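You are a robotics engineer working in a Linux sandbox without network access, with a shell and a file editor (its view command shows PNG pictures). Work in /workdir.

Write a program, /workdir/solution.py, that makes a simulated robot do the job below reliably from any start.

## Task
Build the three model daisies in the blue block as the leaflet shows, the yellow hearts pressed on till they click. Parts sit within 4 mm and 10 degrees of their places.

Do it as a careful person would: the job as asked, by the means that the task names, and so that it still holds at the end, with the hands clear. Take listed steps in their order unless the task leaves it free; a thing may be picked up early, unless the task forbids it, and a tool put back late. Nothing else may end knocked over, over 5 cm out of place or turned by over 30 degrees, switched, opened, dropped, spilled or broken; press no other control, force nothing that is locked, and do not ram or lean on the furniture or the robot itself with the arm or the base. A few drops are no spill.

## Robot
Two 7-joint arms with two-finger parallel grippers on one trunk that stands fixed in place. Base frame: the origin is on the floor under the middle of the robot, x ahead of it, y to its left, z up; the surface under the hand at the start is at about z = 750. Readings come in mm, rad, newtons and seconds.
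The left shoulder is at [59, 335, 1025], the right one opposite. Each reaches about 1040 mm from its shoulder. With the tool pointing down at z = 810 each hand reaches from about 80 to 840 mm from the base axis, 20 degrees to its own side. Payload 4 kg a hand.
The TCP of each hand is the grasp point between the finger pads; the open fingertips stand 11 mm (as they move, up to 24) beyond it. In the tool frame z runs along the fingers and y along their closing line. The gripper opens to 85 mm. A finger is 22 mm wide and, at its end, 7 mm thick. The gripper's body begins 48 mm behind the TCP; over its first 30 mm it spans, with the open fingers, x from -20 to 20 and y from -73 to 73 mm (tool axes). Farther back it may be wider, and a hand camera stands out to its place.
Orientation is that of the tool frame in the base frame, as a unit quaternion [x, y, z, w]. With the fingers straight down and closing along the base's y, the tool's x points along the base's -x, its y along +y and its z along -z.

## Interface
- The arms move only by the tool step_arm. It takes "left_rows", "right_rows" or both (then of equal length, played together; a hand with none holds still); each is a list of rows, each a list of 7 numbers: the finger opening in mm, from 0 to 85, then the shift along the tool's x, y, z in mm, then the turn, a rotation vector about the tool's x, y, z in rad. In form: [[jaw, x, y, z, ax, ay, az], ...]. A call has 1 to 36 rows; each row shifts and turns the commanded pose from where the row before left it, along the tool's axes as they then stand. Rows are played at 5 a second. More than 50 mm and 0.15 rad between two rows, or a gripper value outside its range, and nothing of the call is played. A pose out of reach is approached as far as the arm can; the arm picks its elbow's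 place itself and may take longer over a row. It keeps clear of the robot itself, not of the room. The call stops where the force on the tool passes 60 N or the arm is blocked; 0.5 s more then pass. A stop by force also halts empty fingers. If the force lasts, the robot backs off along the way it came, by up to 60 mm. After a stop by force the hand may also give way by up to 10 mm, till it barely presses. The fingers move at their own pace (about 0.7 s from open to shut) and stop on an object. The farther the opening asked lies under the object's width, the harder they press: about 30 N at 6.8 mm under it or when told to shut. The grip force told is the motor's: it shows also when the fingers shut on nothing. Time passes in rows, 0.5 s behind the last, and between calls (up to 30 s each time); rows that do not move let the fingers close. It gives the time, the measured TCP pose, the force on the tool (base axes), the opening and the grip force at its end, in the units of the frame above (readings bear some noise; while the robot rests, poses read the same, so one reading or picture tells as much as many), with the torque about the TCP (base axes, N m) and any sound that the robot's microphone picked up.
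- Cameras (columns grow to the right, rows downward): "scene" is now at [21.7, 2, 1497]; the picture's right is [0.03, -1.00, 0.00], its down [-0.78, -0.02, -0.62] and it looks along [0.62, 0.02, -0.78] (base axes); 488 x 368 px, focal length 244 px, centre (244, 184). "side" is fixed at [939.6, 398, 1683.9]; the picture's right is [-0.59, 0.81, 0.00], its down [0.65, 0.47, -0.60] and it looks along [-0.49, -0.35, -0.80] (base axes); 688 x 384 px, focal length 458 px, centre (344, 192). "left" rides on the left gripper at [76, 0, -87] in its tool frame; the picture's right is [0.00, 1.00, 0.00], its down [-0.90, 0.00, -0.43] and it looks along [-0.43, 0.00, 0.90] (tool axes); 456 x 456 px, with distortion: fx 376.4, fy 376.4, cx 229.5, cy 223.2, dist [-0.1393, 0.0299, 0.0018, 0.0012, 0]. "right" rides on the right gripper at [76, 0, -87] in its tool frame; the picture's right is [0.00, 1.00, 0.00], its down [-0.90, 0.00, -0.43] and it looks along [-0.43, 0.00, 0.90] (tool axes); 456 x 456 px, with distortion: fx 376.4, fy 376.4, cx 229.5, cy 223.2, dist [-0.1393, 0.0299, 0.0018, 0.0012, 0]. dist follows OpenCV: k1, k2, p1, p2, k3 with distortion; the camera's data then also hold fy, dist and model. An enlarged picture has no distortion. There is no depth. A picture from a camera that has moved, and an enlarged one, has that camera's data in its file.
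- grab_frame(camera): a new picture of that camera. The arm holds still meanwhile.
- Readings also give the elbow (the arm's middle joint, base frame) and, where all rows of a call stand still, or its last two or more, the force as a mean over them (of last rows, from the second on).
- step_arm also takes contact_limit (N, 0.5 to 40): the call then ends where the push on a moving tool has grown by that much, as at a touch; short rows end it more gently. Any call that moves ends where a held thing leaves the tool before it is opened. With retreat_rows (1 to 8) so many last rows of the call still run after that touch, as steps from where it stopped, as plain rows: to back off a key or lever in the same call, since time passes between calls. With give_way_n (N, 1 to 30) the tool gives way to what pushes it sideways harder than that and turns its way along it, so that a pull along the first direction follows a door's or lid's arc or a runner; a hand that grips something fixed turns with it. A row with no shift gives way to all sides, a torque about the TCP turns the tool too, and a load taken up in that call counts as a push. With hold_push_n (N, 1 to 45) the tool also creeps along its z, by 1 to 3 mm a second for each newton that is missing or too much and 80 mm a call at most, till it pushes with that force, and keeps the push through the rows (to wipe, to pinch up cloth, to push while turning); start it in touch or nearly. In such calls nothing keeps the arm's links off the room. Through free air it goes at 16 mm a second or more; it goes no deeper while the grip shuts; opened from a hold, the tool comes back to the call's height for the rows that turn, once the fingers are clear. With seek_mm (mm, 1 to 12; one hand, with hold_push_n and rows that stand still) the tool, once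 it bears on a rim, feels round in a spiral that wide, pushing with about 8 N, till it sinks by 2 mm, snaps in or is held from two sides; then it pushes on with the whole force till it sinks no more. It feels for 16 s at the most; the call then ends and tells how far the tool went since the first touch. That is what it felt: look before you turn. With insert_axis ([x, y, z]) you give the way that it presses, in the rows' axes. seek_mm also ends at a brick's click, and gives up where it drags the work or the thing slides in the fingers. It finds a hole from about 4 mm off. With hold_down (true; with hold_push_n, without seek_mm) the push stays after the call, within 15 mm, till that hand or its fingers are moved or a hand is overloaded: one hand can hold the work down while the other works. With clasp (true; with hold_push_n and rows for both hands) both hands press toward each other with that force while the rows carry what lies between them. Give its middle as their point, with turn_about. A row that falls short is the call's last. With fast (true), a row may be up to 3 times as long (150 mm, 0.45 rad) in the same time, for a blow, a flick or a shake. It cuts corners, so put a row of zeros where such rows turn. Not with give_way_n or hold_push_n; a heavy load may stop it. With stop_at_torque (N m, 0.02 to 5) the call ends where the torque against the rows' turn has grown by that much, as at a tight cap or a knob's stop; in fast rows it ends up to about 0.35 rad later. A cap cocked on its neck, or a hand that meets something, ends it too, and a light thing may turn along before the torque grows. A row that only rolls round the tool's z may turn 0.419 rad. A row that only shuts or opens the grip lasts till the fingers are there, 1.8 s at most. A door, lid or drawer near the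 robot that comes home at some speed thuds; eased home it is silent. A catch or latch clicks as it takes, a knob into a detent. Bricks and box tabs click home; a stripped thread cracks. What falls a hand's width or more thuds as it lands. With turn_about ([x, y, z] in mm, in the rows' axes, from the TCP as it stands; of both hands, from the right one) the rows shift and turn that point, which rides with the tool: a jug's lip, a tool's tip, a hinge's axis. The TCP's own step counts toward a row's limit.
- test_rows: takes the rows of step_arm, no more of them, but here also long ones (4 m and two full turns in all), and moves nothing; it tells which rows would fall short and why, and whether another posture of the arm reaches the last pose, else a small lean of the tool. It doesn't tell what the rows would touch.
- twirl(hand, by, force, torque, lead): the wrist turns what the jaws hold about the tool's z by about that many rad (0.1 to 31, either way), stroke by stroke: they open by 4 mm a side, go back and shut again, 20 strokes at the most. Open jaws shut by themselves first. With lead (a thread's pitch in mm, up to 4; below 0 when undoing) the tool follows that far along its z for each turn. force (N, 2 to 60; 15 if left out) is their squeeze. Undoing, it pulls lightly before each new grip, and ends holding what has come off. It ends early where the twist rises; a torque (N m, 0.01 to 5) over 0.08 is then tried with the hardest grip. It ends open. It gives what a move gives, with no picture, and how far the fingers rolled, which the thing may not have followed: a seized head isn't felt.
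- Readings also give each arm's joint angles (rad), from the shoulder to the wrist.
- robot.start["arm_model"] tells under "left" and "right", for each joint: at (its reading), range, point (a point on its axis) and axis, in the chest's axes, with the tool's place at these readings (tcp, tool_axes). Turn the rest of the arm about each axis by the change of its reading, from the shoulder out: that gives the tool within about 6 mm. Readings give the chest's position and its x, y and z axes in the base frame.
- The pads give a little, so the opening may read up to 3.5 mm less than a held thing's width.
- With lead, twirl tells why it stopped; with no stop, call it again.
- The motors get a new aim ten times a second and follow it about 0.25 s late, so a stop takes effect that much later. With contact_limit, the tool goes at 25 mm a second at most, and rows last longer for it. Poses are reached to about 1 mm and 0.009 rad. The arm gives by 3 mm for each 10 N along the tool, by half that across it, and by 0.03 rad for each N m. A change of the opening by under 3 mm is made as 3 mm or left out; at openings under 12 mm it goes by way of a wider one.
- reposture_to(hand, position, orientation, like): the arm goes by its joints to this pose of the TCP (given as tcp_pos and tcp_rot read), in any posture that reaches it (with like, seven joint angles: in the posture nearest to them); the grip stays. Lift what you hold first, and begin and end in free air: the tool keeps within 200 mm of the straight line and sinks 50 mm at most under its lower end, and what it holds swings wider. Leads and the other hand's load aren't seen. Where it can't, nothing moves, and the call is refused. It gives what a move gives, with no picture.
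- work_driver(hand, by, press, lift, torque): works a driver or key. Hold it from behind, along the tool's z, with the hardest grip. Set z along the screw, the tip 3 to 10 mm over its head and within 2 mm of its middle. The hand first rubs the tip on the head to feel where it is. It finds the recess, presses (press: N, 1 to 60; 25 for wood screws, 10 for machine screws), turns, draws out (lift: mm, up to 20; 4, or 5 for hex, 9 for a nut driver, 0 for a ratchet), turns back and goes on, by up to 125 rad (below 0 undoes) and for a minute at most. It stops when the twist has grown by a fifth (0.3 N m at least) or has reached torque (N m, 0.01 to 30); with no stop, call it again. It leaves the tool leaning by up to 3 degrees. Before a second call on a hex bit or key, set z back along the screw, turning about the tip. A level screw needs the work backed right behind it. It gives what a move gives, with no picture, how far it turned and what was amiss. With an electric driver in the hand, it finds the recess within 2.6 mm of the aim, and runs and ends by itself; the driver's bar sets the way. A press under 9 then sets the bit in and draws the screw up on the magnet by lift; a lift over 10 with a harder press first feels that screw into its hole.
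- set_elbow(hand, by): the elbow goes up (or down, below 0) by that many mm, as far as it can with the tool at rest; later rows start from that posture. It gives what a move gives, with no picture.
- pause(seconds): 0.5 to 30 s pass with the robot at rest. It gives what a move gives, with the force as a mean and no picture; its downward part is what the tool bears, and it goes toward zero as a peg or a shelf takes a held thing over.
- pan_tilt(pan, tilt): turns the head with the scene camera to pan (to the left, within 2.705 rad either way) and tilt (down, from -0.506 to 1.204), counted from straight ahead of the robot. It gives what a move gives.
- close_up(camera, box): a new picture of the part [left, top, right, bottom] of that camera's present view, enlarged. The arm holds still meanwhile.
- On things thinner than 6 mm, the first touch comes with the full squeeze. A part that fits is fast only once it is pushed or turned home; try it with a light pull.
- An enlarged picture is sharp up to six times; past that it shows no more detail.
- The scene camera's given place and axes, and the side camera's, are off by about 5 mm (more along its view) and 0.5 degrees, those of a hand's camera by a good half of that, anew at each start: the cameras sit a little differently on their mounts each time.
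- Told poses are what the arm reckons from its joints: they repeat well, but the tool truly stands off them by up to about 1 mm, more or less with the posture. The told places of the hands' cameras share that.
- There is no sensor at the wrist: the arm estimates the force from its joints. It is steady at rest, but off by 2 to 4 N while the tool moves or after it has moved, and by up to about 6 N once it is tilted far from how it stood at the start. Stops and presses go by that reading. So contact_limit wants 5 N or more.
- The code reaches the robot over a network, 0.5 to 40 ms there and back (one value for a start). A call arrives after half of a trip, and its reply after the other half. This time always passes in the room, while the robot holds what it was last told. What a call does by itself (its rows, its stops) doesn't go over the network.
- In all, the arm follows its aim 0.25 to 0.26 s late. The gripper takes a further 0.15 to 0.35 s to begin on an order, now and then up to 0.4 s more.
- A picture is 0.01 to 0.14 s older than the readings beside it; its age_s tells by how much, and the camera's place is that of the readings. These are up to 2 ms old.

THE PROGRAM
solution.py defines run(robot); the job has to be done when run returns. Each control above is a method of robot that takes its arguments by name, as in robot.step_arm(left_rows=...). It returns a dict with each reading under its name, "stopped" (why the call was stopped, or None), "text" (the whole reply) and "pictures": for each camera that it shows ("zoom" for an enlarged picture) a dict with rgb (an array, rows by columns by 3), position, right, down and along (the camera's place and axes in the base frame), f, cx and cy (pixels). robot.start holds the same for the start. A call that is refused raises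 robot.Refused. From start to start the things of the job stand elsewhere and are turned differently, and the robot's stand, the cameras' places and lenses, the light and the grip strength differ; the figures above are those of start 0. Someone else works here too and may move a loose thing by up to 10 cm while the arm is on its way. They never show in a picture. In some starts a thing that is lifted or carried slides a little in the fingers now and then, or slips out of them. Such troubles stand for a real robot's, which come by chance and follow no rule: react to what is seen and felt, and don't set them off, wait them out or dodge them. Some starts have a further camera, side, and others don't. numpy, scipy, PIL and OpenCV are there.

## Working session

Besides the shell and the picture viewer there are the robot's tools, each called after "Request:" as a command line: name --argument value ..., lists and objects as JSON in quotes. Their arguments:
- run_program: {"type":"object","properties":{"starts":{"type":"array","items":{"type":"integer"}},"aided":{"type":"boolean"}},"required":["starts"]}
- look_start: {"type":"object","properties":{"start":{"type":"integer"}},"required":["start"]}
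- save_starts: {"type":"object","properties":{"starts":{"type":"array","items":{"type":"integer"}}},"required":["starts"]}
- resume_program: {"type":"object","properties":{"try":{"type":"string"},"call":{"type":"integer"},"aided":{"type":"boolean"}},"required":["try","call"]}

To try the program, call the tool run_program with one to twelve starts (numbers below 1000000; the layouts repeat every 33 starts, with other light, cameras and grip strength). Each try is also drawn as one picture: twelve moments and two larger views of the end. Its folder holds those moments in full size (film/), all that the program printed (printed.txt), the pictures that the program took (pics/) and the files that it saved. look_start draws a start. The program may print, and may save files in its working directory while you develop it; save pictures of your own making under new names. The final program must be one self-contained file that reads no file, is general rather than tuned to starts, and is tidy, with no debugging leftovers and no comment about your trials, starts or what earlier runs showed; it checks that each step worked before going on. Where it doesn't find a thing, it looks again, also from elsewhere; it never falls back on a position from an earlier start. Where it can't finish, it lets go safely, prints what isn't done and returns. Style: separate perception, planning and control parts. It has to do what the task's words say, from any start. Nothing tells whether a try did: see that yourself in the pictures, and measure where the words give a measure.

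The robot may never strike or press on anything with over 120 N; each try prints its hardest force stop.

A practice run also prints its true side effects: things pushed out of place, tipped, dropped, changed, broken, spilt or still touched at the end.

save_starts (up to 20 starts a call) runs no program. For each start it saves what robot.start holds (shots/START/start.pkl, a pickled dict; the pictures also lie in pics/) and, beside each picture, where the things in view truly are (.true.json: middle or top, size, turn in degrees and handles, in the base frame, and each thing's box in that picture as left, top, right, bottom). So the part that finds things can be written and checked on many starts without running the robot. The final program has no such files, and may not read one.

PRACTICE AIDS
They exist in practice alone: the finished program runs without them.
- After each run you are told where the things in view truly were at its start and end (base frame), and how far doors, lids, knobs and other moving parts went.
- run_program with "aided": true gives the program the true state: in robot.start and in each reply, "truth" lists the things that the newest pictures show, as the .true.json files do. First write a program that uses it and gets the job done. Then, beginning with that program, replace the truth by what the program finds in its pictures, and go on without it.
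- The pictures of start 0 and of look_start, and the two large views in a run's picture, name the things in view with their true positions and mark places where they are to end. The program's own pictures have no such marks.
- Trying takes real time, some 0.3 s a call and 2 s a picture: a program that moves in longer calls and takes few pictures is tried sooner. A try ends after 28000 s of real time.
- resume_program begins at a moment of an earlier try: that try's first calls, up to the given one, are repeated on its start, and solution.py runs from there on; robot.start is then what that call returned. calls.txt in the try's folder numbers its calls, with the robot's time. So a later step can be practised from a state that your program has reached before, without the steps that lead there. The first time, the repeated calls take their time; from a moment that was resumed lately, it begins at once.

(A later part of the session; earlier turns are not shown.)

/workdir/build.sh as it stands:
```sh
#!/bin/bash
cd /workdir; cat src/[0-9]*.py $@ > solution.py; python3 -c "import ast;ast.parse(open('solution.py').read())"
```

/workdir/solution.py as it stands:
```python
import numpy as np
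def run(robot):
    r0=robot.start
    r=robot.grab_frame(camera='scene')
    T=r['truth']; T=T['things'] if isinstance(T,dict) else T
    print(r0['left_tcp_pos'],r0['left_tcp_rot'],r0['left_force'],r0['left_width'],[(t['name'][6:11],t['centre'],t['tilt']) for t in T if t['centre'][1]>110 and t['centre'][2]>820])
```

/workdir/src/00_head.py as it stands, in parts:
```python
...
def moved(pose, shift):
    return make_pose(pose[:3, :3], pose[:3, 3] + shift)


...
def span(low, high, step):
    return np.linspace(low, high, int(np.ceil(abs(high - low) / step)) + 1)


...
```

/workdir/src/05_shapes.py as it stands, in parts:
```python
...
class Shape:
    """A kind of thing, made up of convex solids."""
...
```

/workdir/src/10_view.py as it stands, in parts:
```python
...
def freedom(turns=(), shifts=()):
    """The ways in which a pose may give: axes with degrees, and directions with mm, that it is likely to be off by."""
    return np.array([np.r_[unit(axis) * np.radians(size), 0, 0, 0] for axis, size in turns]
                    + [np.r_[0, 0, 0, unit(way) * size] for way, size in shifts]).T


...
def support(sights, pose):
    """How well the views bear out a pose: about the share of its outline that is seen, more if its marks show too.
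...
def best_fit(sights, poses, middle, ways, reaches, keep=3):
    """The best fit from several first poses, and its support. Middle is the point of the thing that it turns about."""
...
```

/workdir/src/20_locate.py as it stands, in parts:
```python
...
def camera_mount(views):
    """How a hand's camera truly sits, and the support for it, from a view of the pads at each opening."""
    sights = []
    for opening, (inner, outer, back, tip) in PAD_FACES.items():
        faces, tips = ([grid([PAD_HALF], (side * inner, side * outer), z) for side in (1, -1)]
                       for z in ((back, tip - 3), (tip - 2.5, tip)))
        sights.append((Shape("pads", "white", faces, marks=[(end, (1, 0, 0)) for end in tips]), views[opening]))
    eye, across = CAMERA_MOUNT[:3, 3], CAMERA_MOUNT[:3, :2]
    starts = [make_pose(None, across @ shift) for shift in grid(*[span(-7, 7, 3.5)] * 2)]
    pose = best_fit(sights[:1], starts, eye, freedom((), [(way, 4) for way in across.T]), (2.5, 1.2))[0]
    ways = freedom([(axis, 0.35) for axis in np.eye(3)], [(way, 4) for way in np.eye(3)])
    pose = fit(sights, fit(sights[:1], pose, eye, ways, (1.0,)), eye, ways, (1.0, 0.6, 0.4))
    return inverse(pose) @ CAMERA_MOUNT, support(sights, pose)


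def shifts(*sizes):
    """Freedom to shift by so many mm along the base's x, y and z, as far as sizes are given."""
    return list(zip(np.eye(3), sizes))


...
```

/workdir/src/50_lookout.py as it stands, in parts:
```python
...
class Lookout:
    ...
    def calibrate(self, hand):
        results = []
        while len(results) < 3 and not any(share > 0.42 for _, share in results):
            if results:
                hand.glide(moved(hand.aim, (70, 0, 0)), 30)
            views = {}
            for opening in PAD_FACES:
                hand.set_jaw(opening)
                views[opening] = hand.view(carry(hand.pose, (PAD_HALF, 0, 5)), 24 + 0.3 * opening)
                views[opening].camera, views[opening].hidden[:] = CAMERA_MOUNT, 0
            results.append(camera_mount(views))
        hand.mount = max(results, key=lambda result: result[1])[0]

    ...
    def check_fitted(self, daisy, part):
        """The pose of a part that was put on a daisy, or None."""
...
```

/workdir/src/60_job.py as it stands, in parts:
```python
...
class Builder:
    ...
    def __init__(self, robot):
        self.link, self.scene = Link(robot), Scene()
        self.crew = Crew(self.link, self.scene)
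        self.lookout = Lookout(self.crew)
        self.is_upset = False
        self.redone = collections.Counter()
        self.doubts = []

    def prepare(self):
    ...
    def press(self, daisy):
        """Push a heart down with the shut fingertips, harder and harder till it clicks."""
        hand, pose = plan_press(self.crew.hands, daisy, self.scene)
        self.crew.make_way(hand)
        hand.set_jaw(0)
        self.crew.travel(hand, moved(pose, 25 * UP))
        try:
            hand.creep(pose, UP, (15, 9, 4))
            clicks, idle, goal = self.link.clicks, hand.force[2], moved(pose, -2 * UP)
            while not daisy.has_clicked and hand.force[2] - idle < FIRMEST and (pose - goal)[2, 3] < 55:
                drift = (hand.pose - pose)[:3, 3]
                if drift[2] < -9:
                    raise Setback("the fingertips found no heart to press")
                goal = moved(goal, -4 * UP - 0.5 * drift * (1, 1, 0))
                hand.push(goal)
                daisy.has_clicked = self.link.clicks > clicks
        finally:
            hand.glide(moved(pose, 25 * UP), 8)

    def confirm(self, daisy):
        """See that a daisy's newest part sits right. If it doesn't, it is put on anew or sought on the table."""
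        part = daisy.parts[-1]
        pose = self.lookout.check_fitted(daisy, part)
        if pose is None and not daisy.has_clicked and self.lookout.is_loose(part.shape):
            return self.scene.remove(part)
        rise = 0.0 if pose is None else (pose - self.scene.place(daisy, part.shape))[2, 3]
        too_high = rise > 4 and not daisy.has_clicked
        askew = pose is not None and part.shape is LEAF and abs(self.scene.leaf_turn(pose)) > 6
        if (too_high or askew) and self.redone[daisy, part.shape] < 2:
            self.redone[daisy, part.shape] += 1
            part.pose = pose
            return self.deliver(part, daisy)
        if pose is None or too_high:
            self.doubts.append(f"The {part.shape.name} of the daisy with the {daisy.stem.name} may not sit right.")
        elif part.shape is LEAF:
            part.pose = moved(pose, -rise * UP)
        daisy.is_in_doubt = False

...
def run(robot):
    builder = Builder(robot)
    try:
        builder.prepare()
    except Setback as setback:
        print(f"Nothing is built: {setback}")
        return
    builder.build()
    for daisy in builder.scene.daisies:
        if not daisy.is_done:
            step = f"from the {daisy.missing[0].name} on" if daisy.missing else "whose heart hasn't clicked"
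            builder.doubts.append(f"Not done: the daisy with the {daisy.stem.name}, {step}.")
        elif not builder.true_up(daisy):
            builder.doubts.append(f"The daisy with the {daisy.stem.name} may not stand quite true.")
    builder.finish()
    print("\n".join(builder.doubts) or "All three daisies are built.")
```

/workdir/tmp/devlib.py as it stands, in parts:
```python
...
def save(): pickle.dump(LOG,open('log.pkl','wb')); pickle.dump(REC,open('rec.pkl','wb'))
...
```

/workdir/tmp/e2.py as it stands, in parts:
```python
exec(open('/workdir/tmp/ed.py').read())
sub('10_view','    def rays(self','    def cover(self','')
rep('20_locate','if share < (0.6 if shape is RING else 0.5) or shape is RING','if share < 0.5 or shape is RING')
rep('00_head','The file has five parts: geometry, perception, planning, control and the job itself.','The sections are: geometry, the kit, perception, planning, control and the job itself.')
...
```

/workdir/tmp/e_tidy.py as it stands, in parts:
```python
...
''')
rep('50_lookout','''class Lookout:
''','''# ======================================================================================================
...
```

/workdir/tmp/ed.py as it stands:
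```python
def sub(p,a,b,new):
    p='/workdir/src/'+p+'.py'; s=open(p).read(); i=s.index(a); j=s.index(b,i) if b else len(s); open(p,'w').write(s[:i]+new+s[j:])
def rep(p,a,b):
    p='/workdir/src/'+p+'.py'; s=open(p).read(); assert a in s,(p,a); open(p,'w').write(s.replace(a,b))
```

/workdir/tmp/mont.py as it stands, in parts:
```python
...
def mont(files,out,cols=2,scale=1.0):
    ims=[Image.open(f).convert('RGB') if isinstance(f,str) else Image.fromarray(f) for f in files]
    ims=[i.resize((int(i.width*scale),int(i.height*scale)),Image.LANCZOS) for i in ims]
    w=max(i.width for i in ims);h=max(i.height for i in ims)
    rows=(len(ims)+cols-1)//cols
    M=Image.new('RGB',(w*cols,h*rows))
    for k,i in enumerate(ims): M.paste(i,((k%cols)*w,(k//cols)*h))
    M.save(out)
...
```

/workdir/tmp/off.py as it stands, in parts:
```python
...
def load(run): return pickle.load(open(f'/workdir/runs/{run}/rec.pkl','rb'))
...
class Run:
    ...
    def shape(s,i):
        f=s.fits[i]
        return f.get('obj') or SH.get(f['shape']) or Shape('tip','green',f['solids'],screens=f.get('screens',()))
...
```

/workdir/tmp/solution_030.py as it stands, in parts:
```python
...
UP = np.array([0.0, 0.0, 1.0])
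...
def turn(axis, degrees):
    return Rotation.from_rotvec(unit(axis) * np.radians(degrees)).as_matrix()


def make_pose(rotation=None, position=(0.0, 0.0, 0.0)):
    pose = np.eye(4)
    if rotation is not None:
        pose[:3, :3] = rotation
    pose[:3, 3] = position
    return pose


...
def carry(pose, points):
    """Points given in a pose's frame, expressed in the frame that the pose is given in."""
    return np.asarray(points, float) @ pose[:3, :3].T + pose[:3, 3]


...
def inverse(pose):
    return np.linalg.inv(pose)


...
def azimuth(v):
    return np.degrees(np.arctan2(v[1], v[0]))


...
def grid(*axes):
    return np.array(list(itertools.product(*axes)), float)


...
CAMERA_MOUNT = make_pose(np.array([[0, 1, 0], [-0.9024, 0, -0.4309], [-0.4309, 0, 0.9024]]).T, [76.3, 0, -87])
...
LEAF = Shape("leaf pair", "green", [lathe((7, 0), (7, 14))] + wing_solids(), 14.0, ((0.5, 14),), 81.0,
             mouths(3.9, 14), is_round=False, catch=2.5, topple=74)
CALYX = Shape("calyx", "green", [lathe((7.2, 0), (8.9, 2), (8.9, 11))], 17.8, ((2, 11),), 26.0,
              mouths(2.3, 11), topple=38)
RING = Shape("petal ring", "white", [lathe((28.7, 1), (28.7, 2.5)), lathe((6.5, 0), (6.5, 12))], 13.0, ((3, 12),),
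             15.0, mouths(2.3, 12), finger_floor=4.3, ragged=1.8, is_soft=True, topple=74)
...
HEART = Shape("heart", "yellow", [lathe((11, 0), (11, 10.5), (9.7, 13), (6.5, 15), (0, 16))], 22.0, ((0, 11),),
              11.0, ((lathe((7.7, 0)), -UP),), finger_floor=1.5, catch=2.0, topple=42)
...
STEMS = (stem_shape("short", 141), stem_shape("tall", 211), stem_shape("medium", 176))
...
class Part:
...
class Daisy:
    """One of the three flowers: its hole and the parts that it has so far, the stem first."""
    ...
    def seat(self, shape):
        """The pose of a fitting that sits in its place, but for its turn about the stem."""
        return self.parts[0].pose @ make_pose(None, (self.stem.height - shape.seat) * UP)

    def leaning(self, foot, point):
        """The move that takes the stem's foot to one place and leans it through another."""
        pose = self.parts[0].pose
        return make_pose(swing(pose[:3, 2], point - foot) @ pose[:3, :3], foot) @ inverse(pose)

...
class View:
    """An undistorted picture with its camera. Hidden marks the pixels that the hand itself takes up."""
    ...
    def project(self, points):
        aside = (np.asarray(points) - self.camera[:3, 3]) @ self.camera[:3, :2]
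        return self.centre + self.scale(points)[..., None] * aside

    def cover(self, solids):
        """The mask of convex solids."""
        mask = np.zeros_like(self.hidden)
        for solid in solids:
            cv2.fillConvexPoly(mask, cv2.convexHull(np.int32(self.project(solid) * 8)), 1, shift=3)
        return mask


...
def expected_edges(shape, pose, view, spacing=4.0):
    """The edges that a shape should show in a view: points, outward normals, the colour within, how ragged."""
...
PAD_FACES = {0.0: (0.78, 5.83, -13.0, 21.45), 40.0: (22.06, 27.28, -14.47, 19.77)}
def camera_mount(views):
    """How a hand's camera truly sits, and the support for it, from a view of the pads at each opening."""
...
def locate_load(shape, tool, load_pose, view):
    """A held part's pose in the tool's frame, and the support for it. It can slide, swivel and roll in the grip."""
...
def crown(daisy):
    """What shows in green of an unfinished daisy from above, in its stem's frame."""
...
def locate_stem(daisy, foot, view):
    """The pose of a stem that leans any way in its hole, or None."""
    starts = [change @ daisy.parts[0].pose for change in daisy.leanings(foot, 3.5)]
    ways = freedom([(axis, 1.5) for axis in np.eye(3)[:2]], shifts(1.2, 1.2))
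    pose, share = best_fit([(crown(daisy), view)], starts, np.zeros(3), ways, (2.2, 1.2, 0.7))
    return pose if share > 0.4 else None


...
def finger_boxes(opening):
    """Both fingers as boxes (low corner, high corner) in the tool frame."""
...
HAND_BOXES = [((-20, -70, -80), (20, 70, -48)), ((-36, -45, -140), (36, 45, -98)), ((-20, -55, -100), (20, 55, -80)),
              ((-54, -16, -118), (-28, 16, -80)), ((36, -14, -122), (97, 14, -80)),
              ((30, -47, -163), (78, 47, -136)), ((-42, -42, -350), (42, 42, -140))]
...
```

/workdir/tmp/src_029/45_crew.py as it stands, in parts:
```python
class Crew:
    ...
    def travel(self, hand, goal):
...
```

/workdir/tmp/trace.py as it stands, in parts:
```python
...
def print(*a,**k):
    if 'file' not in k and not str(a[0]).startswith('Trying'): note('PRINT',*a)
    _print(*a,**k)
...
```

```bash
cd /workdir; cp tmp/solution_030.py solution.py; ls runs/030_start39/pics | grep png | head -12 | tr '\n' ' '; head -16 runs/030_start39/calls.txt | tr '\n' ';'; cat > tmp/a39.py <<'EOF'
import json,sys
exec(open('/workdir/solution.py').read())
from PIL import Image
np.set_printoptions(precision=2,suppress=True,linewidth=200)
D='/workdir/runs/030_start39/pics/'
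def pic(n):
    j=json.load(open(D+n+'.json')); j['rgb']=np.array(Image.open(D+n+'.png').convert('RGB')); return j
import os
first=sorted(f[:-4] for f in os.listdir(D) if f.endswith('zoom.png'))[:2]
views={}
for n,o in zip(first,PAD_FACES):
    v=View(pic(n)); v.camera=CAMERA_MOUNT; views[o]=v
mount,share=camera_mount(views); print(first,share,(inverse(CAMERA_MOUNT)@mount)[:3,3],np.degrees(Rotation.from_matrix((inverse(CAMERA_MOUNT)@mount)[:3,:3]).as_rotvec()))
tool=make_pose(Rotation.from_quat([0.765,-0.588,0.21,0.155]).as_matrix(),[478.6,207.9,952.2])
def hv(n,width=21.1):
    v=View(pic(n),tool@mount)
    solids=[grid(*zip(*c)) for c in finger_boxes(width)+HAND_BOXES[:1]]
    v.hidden=v.cover([carry(tool,s) for s in solids]); return v
def draw(v,shape,pose,col,im):
    for p,n,c,s in expected_edges(shape,pose,v,3):
        for q in v.project(p): cv2.circle(im,tuple(np.int32(np.round(q))),1,col,-1)
v=hv('551_zoom'); true=make_pose(turn(UP,azimuth(tool[:3,0])),(481,201,921))
im=v.rgb.copy(); draw(v,HEART,true,(0,255,0),im)
lp,sh=locate_load(HEART,tool,inverse(tool)@true,v); print('heart',carry(tool@lp,HEART.middle),sh,Part(HEART,tool@lp).tilt); draw(v,HEART,tool@lp,(255,0,0),im)
v2=hv('552_zoom'); foot=np.array([495,150,768.5])
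d=Daisy(STEMS[0],80); d.parts=[Part(STEMS[0],make_pose(None,foot))]
for s in (LEAF,CALYX,RING): d.parts.append(Part(s,d.seat(s)))
im2=v2.rgb.copy(); p=locate_stem(d,foot,v2); print('tip',carry(p,141*UP),'foot',p[:3,3],'ring',carry(p,132*UP)); draw(v2,crown(d),p,(255,0,0),im2)
t=d.leaning(foot,np.array([495,146,900.]))@d.parts[0].pose; draw(v2,crown(d),t,(0,255,0),im2)
Image.fromarray(np.hstack([im,im2])).save('/workdir/tmp/m.png')
EOF
python3 tmp/a39.py
```

```text
000_left.png 000_right.png 000_scene.png 000_side.png 007_zoom.png 009_zoom.png 015_zoom.png 017_zoom.png 020_scene.png 021_zoom.png 022_zoom.png 023_zoom.png 1 1.7 s step_arm;2 3.1 s step_arm;3 4.4 s step_arm;4 10.1 s step_arm;5 12.2 s step_arm;6 12.3 s close_up;7 14.0 s step_arm;8 14.0 s close_up;9 15.5 s step_arm;10 21.3 s step_arm;11 23.4 s step_arm;12 23.4 s close_up;13 25.3 s step_arm;14 25.3 s close_up;15 26.7 s pan_tilt;16 26.7 s grab_frame;['007_zoom', '009_zoom'] 0.49775651648501035 [  2.18  -1.83 -16.  ] [-0.08  0.06  0.11]
heart [479.54 204.48 934.77] 0.9810868215043251 12.297144877180301
tip [494.1  146.72 909.46] foot [495.2  149.68 768.5 ] ring [494.17 146.91 900.47]
```

View /workdir/tmp/m.png

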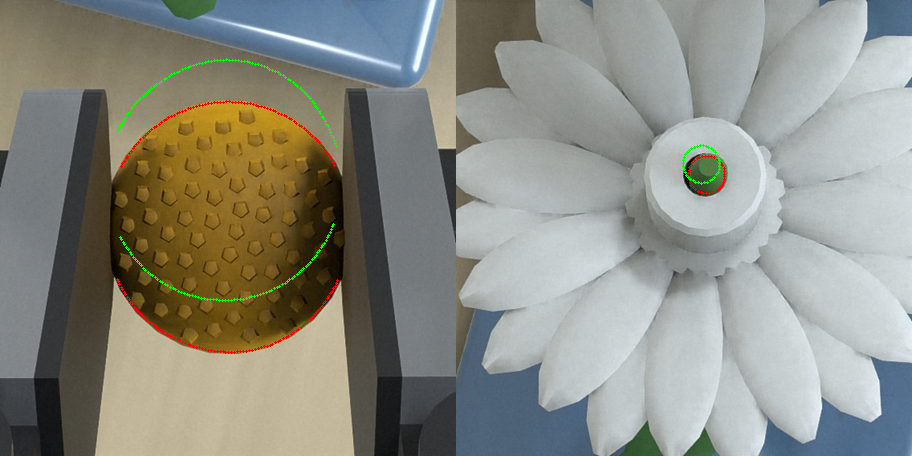

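```bash
cd /workdir; cat > tmp/cal.py <<'EOF'
import json,sys,os,glob
exec(open('/workdir/solution.py').read())
from PIL import Image
np.set_printoptions(precision=2,suppress=True,linewidth=200)
def pic(p):
    j=json.load(open(p[:-4]+'.json')); j['rgb']=np.array(Image.open(p).convert('RGB')); return j
def cal_pairs(run):
    fs=sorted(glob.glob(run+'/pics/*.png')); out=[]
    for f in fs:
        if os.path.basename(f).startswith('000'): continue
        if 'zoom' not in f: break
        out.append(f)
    return list(zip(out[::2],out[1::2]))
def cal_views(pair):
    views={}
    for f,o in zip(pair,PAD_FACES):
        v=View(pic(f)); v.side='L' if v.camera[1,3]>0 else 'R'; v.camera=CAMERA_MOUNT; views[o]=v
    return views
def pads(opening):
    inner,outer,back,tip=PAD_FACES[opening]
    faces, tips = ([grid([PAD_HALF], (side * inner, side * outer), z) for side in (1, -1)] for z in ((back, tip - 3), (tip - 2.5, tip)))
    return Shape("pads", "white", faces, marks=[(end, (1, 0, 0)) for end in tips])
def drawn(views,mount):
    ims=[]
    for o,v in views.items():
        im=np.clip(v.rgb*1.6,0,255).astype(np.uint8); 
        for p,n,c,s in expected_edges(pads(o),CAMERA_MOUNT@inverse(mount),v,5):
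            for q in v.project(p): cv2.circle(im,tuple(np.int32(np.round(q))),1,(255,0,0),-1)
        ims.append(im)
    return np.hstack(ims)
if __name__=='__main__':
    for run in sorted(glob.glob('/workdir/runs/0[23]*')):
        if not os.path.exists(run+'/pics') or run[-11:-8]<'023' and False: continue
        if os.path.basename(run)[:3] not in ('023','027','028','030'): continue
        for pair in cal_pairs(run):
            views=cal_views(pair); mount,share=camera_mount(views); e=inverse(CAMERA_MOUNT)@mount
            print(os.path.basename(run),views[0.0].side,'%.2f'%share,e[:3,3],np.degrees(Rotation.from_matrix(e[:3,:3]).as_rotvec()))
    views=cal_views(cal_pairs('/workdir/runs/030_start39')[0]); Image.fromarray(drawn(views,camera_mount(views)[0])).save('/workdir/tmp/m.png')
EOF
python3 tmp/cal.py
```

```text
023_start14 L 0.82 [-3.83 -1.09 -6.9 ] [ 0.02 -0.25 -0.26]
023_start14 R 0.85 [1.68 1.57 3.18] [-0.02  0.    0.06]
023_start16 L 0.86 [2.02 1.21 1.03] [-0.    0.15  0.05]
023_start16 R 0.86 [-0.29  0.75  0.87] [-0.02 -0.1   0.04]
023_start3 L 0.76 [ 0.08  0.57 -2.73] [0.18 0.11 0.05]
023_start3 R 0.78 [ 2.02  1.57 -0.08] [-0.02  0.06 -0.  ]
023_start4 L 0.85 [ 1.55  0.61 -2.61] [ 0.05 -0.05  0.17]
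023_start4 R 0.83 [-0.25 -0.11 -3.08] [-0.07 -0.09  0.02]
023_start6 L 0.82 [ 0.59 -0.73 -4.1 ] [ 0.02 -0.21 -0.29]
023_start6 R 0.84 [ 1.53  1.79 -3.12] [0.06 0.01 0.  ]
023_start9 L 0.83 [ 2.01 -1.39 -2.8 ] [ 0.01  0.14 -0.09]
023_start9 R 0.84 [ 0.32 -6.27 -2.  ] [ 0.01  0.08 -0.  ]
027_start1 L 0.81 [-1.03  2.74 -5.61] [ 0.12 -0.04 -0.1 ]
027_start1 R 0.84 [ 1.04 -1.5  -4.01] [-0.03  0.13  0.08]
027_start11 L 0.83 [-0.39 -1.58  0.56] [-0.1  -0.2  -0.14]
027_start11 R 0.84 [-1.01 -2.51  2.01] [-0.12  0.22  0.08]
027_start13 L 0.83 [-2.63  0.72 -0.26] [-0.03  0.02 -0.09]
027_start13 R 0.87 [-1.18 -0.52  4.45] [ 0.03 -0.13 -0.1 ]
027_start17 L 0.85 [ 1.4  -0.97 -1.21] [-0.15  0.03 -0.05]
027_start17 R 0.87 [-1.96 -2.38 -7.86] [-0.04 -0.08 -0.14]
027_start18 L 0.82 [-2.21 -3.06  2.62] [-0.19 -0.31 -0.2 ]
027_start18 R 0.85 [ 1.67 -3.99 -1.98] [-0.16 -0.03 -0.12]
027_start2 L 0.84 [-1.8  -1.78 -3.39] [-0.   -0.02  0.02]
027_start2 R 0.84 [ 0.82 -2.19 -0.29] [-0.01  0.09  0.23]
027_start5 L 0.78 [ 2.22 -1.81 -1.47] [-0.04 -0.08 -0.22]
027_start5 R 0.81 [ 1.73 -1.73 -3.09] [-0.05 -0.04 -0.1 ]
027_start7 L 0.81 [-0.32 -1.48 -3.71] [-0.19 -0.02  0.03]
027_start7 R 0.85 [-0.98 -0.66 -4.52] [0.06 0.12 0.13]
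028_start10 L 0.30 [ 0.11  8.59 -0.45] [ 0.04 -0.04  0.  ]
028_start10 L 0.32 [0.14 3.26 4.32] [-0.09 -0.09 -0.01]
028_start10 L 0.86 [ 0.19 -0.46 -9.94] [-0.   -0.12 -0.05]
028_start10 R 0.83 [-1.07  0.04  1.56] [-0.05  0.02 -0.11]
028_start12 L 0.85 [ 0.92 -1.64 -0.81] [-0.11  0.1   0.02]
028_start12 R 0.86 [3.11 2.9  2.69] [-0.15  0.02  0.08]
028_start15 L 0.82 [2.25 2.72 0.85] [-0.06  0.03  0.09]
028_start15 R 0.85 [-1.26 -2.89 -2.25] [-0.1   0.1   0.23]
028_start17 L 0.85 [ 1.5  -0.99 -1.21] [-0.16  0.03  0.07]
028_start17 R 0.87 [-1.94 -2.35 -7.79] [-0.02 -0.09 -0.15]
028_start18 L 0.82 [-2.21 -3.05  2.61] [-0.19 -0.3  -0.17]
028_start18 R 0.84 [ 1.81 -3.94 -2.01] [-0.14 -0.03  0.03]
028_start19 L 0.69 [-0.24  2.26 -4.02] [0.26 0.11 0.14]
028_start19 R 0.84 [-2.55  1.82 -3.53] [0.14 0.13 0.09]
028_start8 L 0.33 [-0.31  0.03  2.93] [-0.24 -0.2  -0.08]
028_start8 L 0.89 [-0.55 -2.26 -5.73] [-0.08 -0.21 -0.29]
028_start8 R 0.85 [-2.01 -0.02  2.27] [-0.07  0.14  0.  ]
030_start33 L 0.83 [ 0.4  -4.29 -1.07] [0.08 0.09 0.16]
030_start33 R 0.86 [-0.63 -1.46  2.48] [-0.09 -0.12 -0.  ]
030_start36 L 0.82 [-3.04 -2.51 -2.31] [-0.01 -0.02  0.17]
030_start36 R 0.83 [ 5.48  2.02 -3.81] [ 0.02 -0.05 -0.01]
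030_start37 L 0.86 [ 0.64 -0.75  2.03] [-0.05 -0.11 -0.08]
030_start37 R 0.85 [ 2.15 -1.41  1.93] [-0.08 -0.05  0.08]
030_start39 L 0.50 [  2.18  -1.83 -16.  ] [-0.08  0.06  0.11]
030_start39 R 0.85 [-1.88 -0.67 -0.57] [-0.03 -0.12 -0.05]
030_start42 L 0.85 [ 1.3  -1.6  -2.75] [-0.    0.02  0.05]
030_start42 R 0.85 [-2.88 -0.49 -0.05] [-0.07  0.06  0.06]
030_start47 L 0.76 [ 0.45 -1.55 -3.46] [0.08 0.04 0.06]
030_start47 R 0.82 [ 1.41 -1.11 -6.13] [-0.04 -0.03  0.17]
030_start49 L 0.84 [-0.7  -3.91  3.1 ] [-0.12 -0.13 -0.06]
030_start49 R 0.84 [-0.97 -1.51 -3.52] [ 0.04 -0.02 -0.21]
030_start51 L 0.40 [0.91 4.2  2.82] [-0.22 -0.11  0.01]
030_start51 L 0.86 [ 0.76  2.79 -4.99] [ 0.11 -0.1  -0.06]
030_start51 R 0.84 [1.44 0.   1.74] [-0.13 -0.01 -0.04]
```

View /workdir/tmp/m.png

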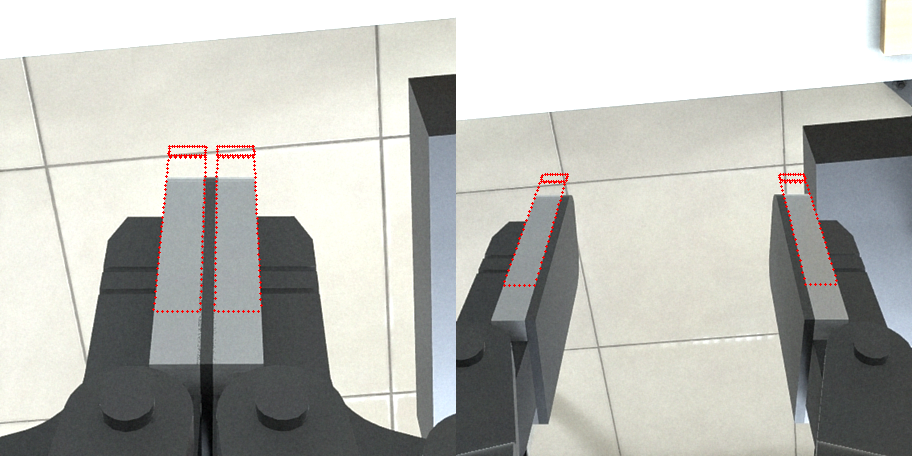

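```bash
cd /workdir; cat > tmp/e3.py <<'EOF'
exec(open('/workdir/tmp/ed.py').read())
sub('20_locate','    starts = [make_pose(None, across @ shift)','def shifts(','''    starts = [make_pose(None, across @ shift) for shift in grid(span(-7, 7, 3.5), span(-10, 10, 2.5))]
    starts = [fit(sights[:1], pose, eye, freedom((), [(way, 4) for way in across.T]), (2.5,)) for pose in starts]
    ways = freedom([(axis, 0.35) for axis in np.eye(3)], [(way, 4) for way in np.eye(3)])
    pose, _ = best_fit(sights, starts, eye, ways, (1.2, 1.0))
    pose = fit(sights, pose, eye, ways, (0.6, 0.4))
    return inverse(pose) @ CAMERA_MOUNT, support(sights, pose)


''')
EOF
python3 tmp/e3.py; ./build.sh; sed -n '/^def camera_mount/,/^def shifts/p' solution.py; time python3 tmp/cal.py | awk '{print}' > tmp/cal_new.txt; cut -c1-75 tmp/cal_new.txt | awk '$3<0.8 || /start(10|8|39|51|17|9) /'; wc -l tmp/cal_new.txt
```

```text
def camera_mount(views):
    """How a hand's camera truly sits, and the support for it, from a view of the pads at each opening."""
    sights = []
    for opening, (inner, outer, back, tip) in PAD_FACES.items():
        faces, tips = ([grid([PAD_HALF], (side * inner, side * outer), z) for side in (1, -1)]
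                       for z in ((back, tip - 3), (tip - 2.5, tip)))
        sights.append((Shape("pads", "white", faces, marks=[(end, (1, 0, 0)) for end in tips]), views[opening]))
    eye, across = CAMERA_MOUNT[:3, 3], CAMERA_MOUNT[:3, :2]
    starts = [make_pose(None, across @ shift) for shift in grid(span(-7, 7, 3.5), span(-10, 10, 2.5))]
    starts = [fit(sights[:1], pose, eye, freedom((), [(way, 4) for way in across.T]), (2.5,)) for pose in starts]
    ways = freedom([(axis, 0.35) for axis in np.eye(3)], [(way, 4) for way in np.eye(3)])
    pose, _ = best_fit(sights, starts, eye, ways, (1.2, 1.0))
    pose = fit(sights, pose, eye, ways, (0.6, 0.4))
    return inverse(pose) @ CAMERA_MOUNT, support(sights, pose)


def shifts(*sizes):
023_start3 L 0.75 [-0.12  0.85 -2.77] [0.32 0.2  0.03]
023_start3 R 0.78 [ 1.84  1.53 -0.08] [-0.04  0.14 -0.05]
023_start9 L 0.83 [ 1.58 -1.44 -2.84] [-0.01  0.32 -0.27]
023_start9 R 0.84 [ 0.14 -6.25 -2.  ] [ 0.02  0.16 -0.05]
027_start17 L 0.85 [ 1.2  -1.22 -1.2 ] [-0.28  0.12 -0.12]
027_start17 R 0.87 [-2.04 -2.5  -7.84] [-0.1  -0.06 -0.22]
027_start5 L 0.78 [ 1.99 -2.02 -1.46] [-0.15 -0.01 -0.4 ]
028_start10 L 0.85 [ 0.4  -0.91 -9.92] [-0.22 -0.21 -0.  ]
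028_start10 L 0.86 [ 0.2  -0.66 -9.98] [-0.1  -0.14 -0.08]
028_start10 L 0.86 [ 0.39 -0.84 -9.93] [-0.19 -0.21 -0.03]
028_start10 R 0.83 [-1.33 -0.03  1.58] [-0.09  0.12 -0.22]
028_start17 L 0.85 [ 1.69 -1.26 -1.18] [-0.31 -0.05  0.15]
028_start17 R 0.87 [-2.03 -2.55 -7.76] [-0.13 -0.07 -0.23]
028_start19 L 0.69 [-0.19  2.55 -4.02] [0.41 0.1  0.23]
028_start8 L 0.83 [-0.28 -2.39 -5.72] [-0.14 -0.3  -0.22]
028_start8 L 0.89 [-0.73 -2.56 -5.7 ] [-0.24 -0.18 -0.49]
028_start8 R 0.85 [-2.25 -0.11  2.29] [-0.12  0.26 -0.06]
030_start39 L 0.85 [ 2.25 -5.09 -8.91] [0.01 0.05 0.21]
030_start39 R 0.85 [-1.83 -0.75 -0.57] [-0.07 -0.15 -0.04]
030_start47 L 0.76 [ 0.55 -1.48 -3.46] [0.12 0.   0.11]
030_start51 L 0.60 [ 1.13  3.49 -8.22] [-0.38 -0.18  0.31]
030_start51 L 0.86 [ 0.78  2.7  -4.98] [ 0.07 -0.12 -0.09]
030_start51 R 0.84 [ 1.32 -0.1   1.74] [-0.19  0.05 -0.07]
62 tmp/cal_new.txt
real	0m36.601s
user	0m36.570s
sys	0m0.180s
```

View /workdir/tmp/m.png

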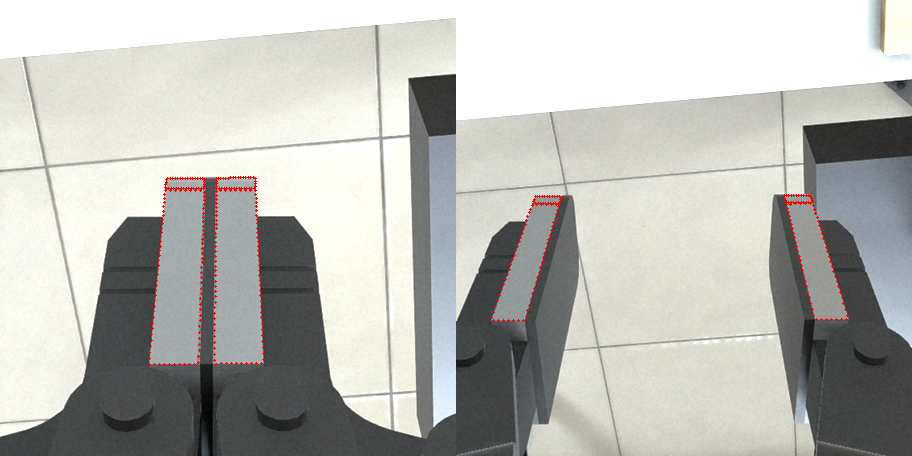

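```bash
cd /workdir; cat > tmp/e4.py <<'EOF'
exec(open('/workdir/tmp/ed.py').read())
sub('20_locate','    eye, across = CAMERA_MOUNT','def shifts(','''    eye, axes = CAMERA_MOUNT[:3, 3], CAMERA_MOUNT[:3, :3]
    starts = [make_pose(None, axes @ shift) for shift in grid(span(-7, 7, 3.5), span(-9, 9, 3), (-4, 7))]
    slides = [(way, 4) for way in axes.T]
    starts = [fit(sights[:1], pose, eye, freedom((), slides[:2]), (2.5,)) for pose in starts]
    pose, _ = best_fit(sights, starts, eye, freedom((), slides), (1.2, 1.0), 5)
    pose = fit(sights, pose, eye, freedom([(axis, 0.45) for axis in axes.T], slides), (1.0, 0.6, 0.4))
    return inverse(pose) @ CAMERA_MOUNT, support(sights, pose)


''')
rep('50_lookout','''        results = []
        while len(results) < 3 and not any(share > 0.42 for _, share in results):
''','''        """Find how a hand's camera sits by looking at the pads, against other backgrounds till they show clearly."""
        results = []
        while len(results) < 4 and not any(share > 0.75 for _, share in results):
''')
EOF
python3 tmp/e4.py; ./build.sh; time python3 tmp/cal.py > tmp/cal_new2.txt; cut -c1-75 tmp/cal_new2.txt | awk '$3<0.8 || /start(10|8|39|51|17|9) /'; paste tmp/cal_new.txt tmp/cal_new2.txt | tr -d '[]' | awk '{d=$6-$15; if (d<0) d=-d; if (d>0.3) print}'
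```

```text
023_start3 L 0.76 [ 0.1   0.54 -2.72] [0.16 0.1  0.05]
023_start3 R 0.78 [ 2.01  1.57 -0.08] [-0.02  0.06 -0.01]
023_start9 L 0.83 [ 2.02 -1.42 -2.81] [-0.01  0.13 -0.13]
023_start9 R 0.84 [ 0.32 -6.29 -2.  ] [ 0.    0.08 -0.01]
027_start17 L 0.85 [ 1.38 -0.97 -1.22] [-0.15  0.03 -0.06]
027_start17 R 0.87 [-2.02 -2.41 -7.86] [-0.06 -0.05 -0.16]
027_start5 L 0.78 [ 2.11 -1.89 -1.46] [-0.08 -0.04 -0.26]
028_start10 L 0.84 [ 0.16 -0.69 -9.93] [-0.12 -0.1  -0.03]
028_start10 L 0.86 [ 0.16 -0.59 -9.98] [-0.07 -0.11 -0.04]
028_start10 L 0.86 [ 0.16 -0.66 -9.94] [-0.1  -0.11 -0.05]
028_start10 R 0.83 [-1.12  0.05  1.56] [-0.05  0.04 -0.13]
028_start17 L 0.85 [ 1.55 -0.99 -1.22] [-0.16  0.01  0.08]
028_start17 R 0.87 [-2.   -2.45 -7.78] [-0.08 -0.07 -0.17]
028_start19 L 0.69 [-0.16  2.17 -4.02] [0.21 0.07 0.16]
028_start8 L 0.83 [-0.52 -2.23 -5.76] [-0.05 -0.17 -0.17]
028_start8 L 0.89 [-0.7  -2.36 -5.72] [-0.14 -0.15 -0.34]
028_start8 R 0.85 [-1.99 -0.01  2.26] [-0.06  0.13 -0.02]
030_start39 L 0.85 [ 2.22 -5.11 -8.91] [0.01 0.04 0.14]
030_start39 R 0.85 [-1.91 -0.69 -0.57] [-0.04 -0.11 -0.04]
030_start47 L 0.75 [ 0.51 -1.59 -3.46] [0.06 0.02 0.06]
030_start51 L 0.83 [ 0.88  2.68 -4.96] [ 0.05 -0.11  0.04]
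030_start51 L 0.86 [ 0.7   2.67 -4.98] [ 0.05 -0.07 -0.07]
030_start51 R 0.84 [1.41 0.04 1.73] [-0.11  0.01 -0.04]
030_start51 L 0.60  1.13  3.49 -8.22 -0.38 -0.18  0.31	030_start51 L 0.83  0.88  2.68 -4.96  0.05 -0.11  0.04
real	0m59.997s
user	0m59.694s
sys	0m0.176s
```

```bash
cd /workdir; cat > tmp/e5.py <<'EOF'
exec(open('/workdir/tmp/ed.py').read())
rep('60_job','''        self.doubts = []
''','''        self.doubts = {}
''')
rep('60_job','''        self.crew.travel(hand, moved(pose, 25 * UP))
        try:
''','''        self.crew.travel(hand, moved(pose, 25 * UP))
        daisy.is_in_doubt = True
        try:
''')
rep('60_job','''        part = daisy.parts[-1]
        pose = self.lookout.check_fitted(daisy, part)
''','''        part = daisy.parts[-1]
        self.doubts.pop(part, None)
        pose = self.lookout.check_fitted(daisy, part)
''')
rep('60_job','''            self.doubts.append(f"The {part.shape.name} of the daisy with the {daisy.stem.name} may not sit right.")
''','''            self.doubts[part] = f"The {part.shape.name} of the daisy with the {daisy.stem.name} may not sit right."
''')
rep('60_job','''builder.doubts.append(f"Not done: the daisy with the {daisy.stem.name}, {step}.")''','''builder.doubts[daisy] = f"Not done: the daisy with the {daisy.stem.name}, {step}."''')
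rep('60_job','''builder.doubts.append(f"The daisy with the {daisy.stem.name} may not stand quite true.")''','''builder.doubts[daisy] = f"The daisy with the {daisy.stem.name} may not stand quite true."''')
rep('60_job','''join(builder.doubts) or''','''join(builder.doubts.values()) or''')
EOF
python3 tmp/e5.py; ./build.sh; python3 tmp/lint.py; awk 'length>120' solution.py
cd runs/030_start42; grep -B7 pan_tilt calls.txt | awk '{printf "%s:%s:%s ", $1,$2,substr($4,1,5)}' ; echo; ls pics | grep scene.png | tr '\n' ' '
python3 - <<'EOF'
import glob,sys,json
sys.path.insert(0,'/workdir/tmp'); from mont import mont
fs=sorted(glob.glob('pics/*.png')); out=[]
for i,f in enumerate(fs):
    if 'scene' in f and i>20:
        out+=fs[i-3:i]
for f in out: print(f,json.load(open(f[:-4]+'.json'))['position'])
mont(out,'/workdir/tmp/m.png',3,0.55)
EOF
```

```text
unused local options load_pose
2274 'builder.doubts.values()) or "All three daisies are built.")\n'
9:15.3:step_ 10:21.1:step_ 11:23.5:repos 12:25.4:step_ 13:25.4:close 14:27.1:step_ 15:27.1:close 16:28.5:pan_t --:: 359:718.4:step_ 360:718.5:close 361:723.5:step_ 362:723.5:close 363:725.0:step_ 364:729.8:step_ 365:735.6:repos 366:736.6:pan_t --:: 441:878.2:step_ 442:878.2:close 443:879.8:step_ 444:884.0:step_ 445:885.1:step_ 446:886.4:step_ 447:888.7:repos 448:889.8:pan_t --:: 487:968.8:step_ 488:968.8:close 489:972.5:step_ 490:972.5:close 491:974.1:step_ 492:978.2:step_ 493:981.2:repos 494:982.2:pan_t 
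000_scene.png 021_scene.png 416_scene.png 501_scene.png 548_scene.png pics/401_zoom.png [282.6, -266.7, 945.9]
pics/408_zoom.png [282.9, -266.7, 952.6]
pics/410_zoom.png [459.7, -162.0, 1101.4]
pics/485_zoom.png [504.9, -418.7, 945.8]
pics/492_zoom.png [504.0, -419.1, 953.2]
pics/494_zoom.png [446.7, -76.9, 1136.3]
pics/534_zoom.png [505.5, -418.4, 946.2]
pics/541_zoom.png [506.9, -417.7, 953.0]
pics/543_zoom.png [448.3, -75.9, 1138.1]
```

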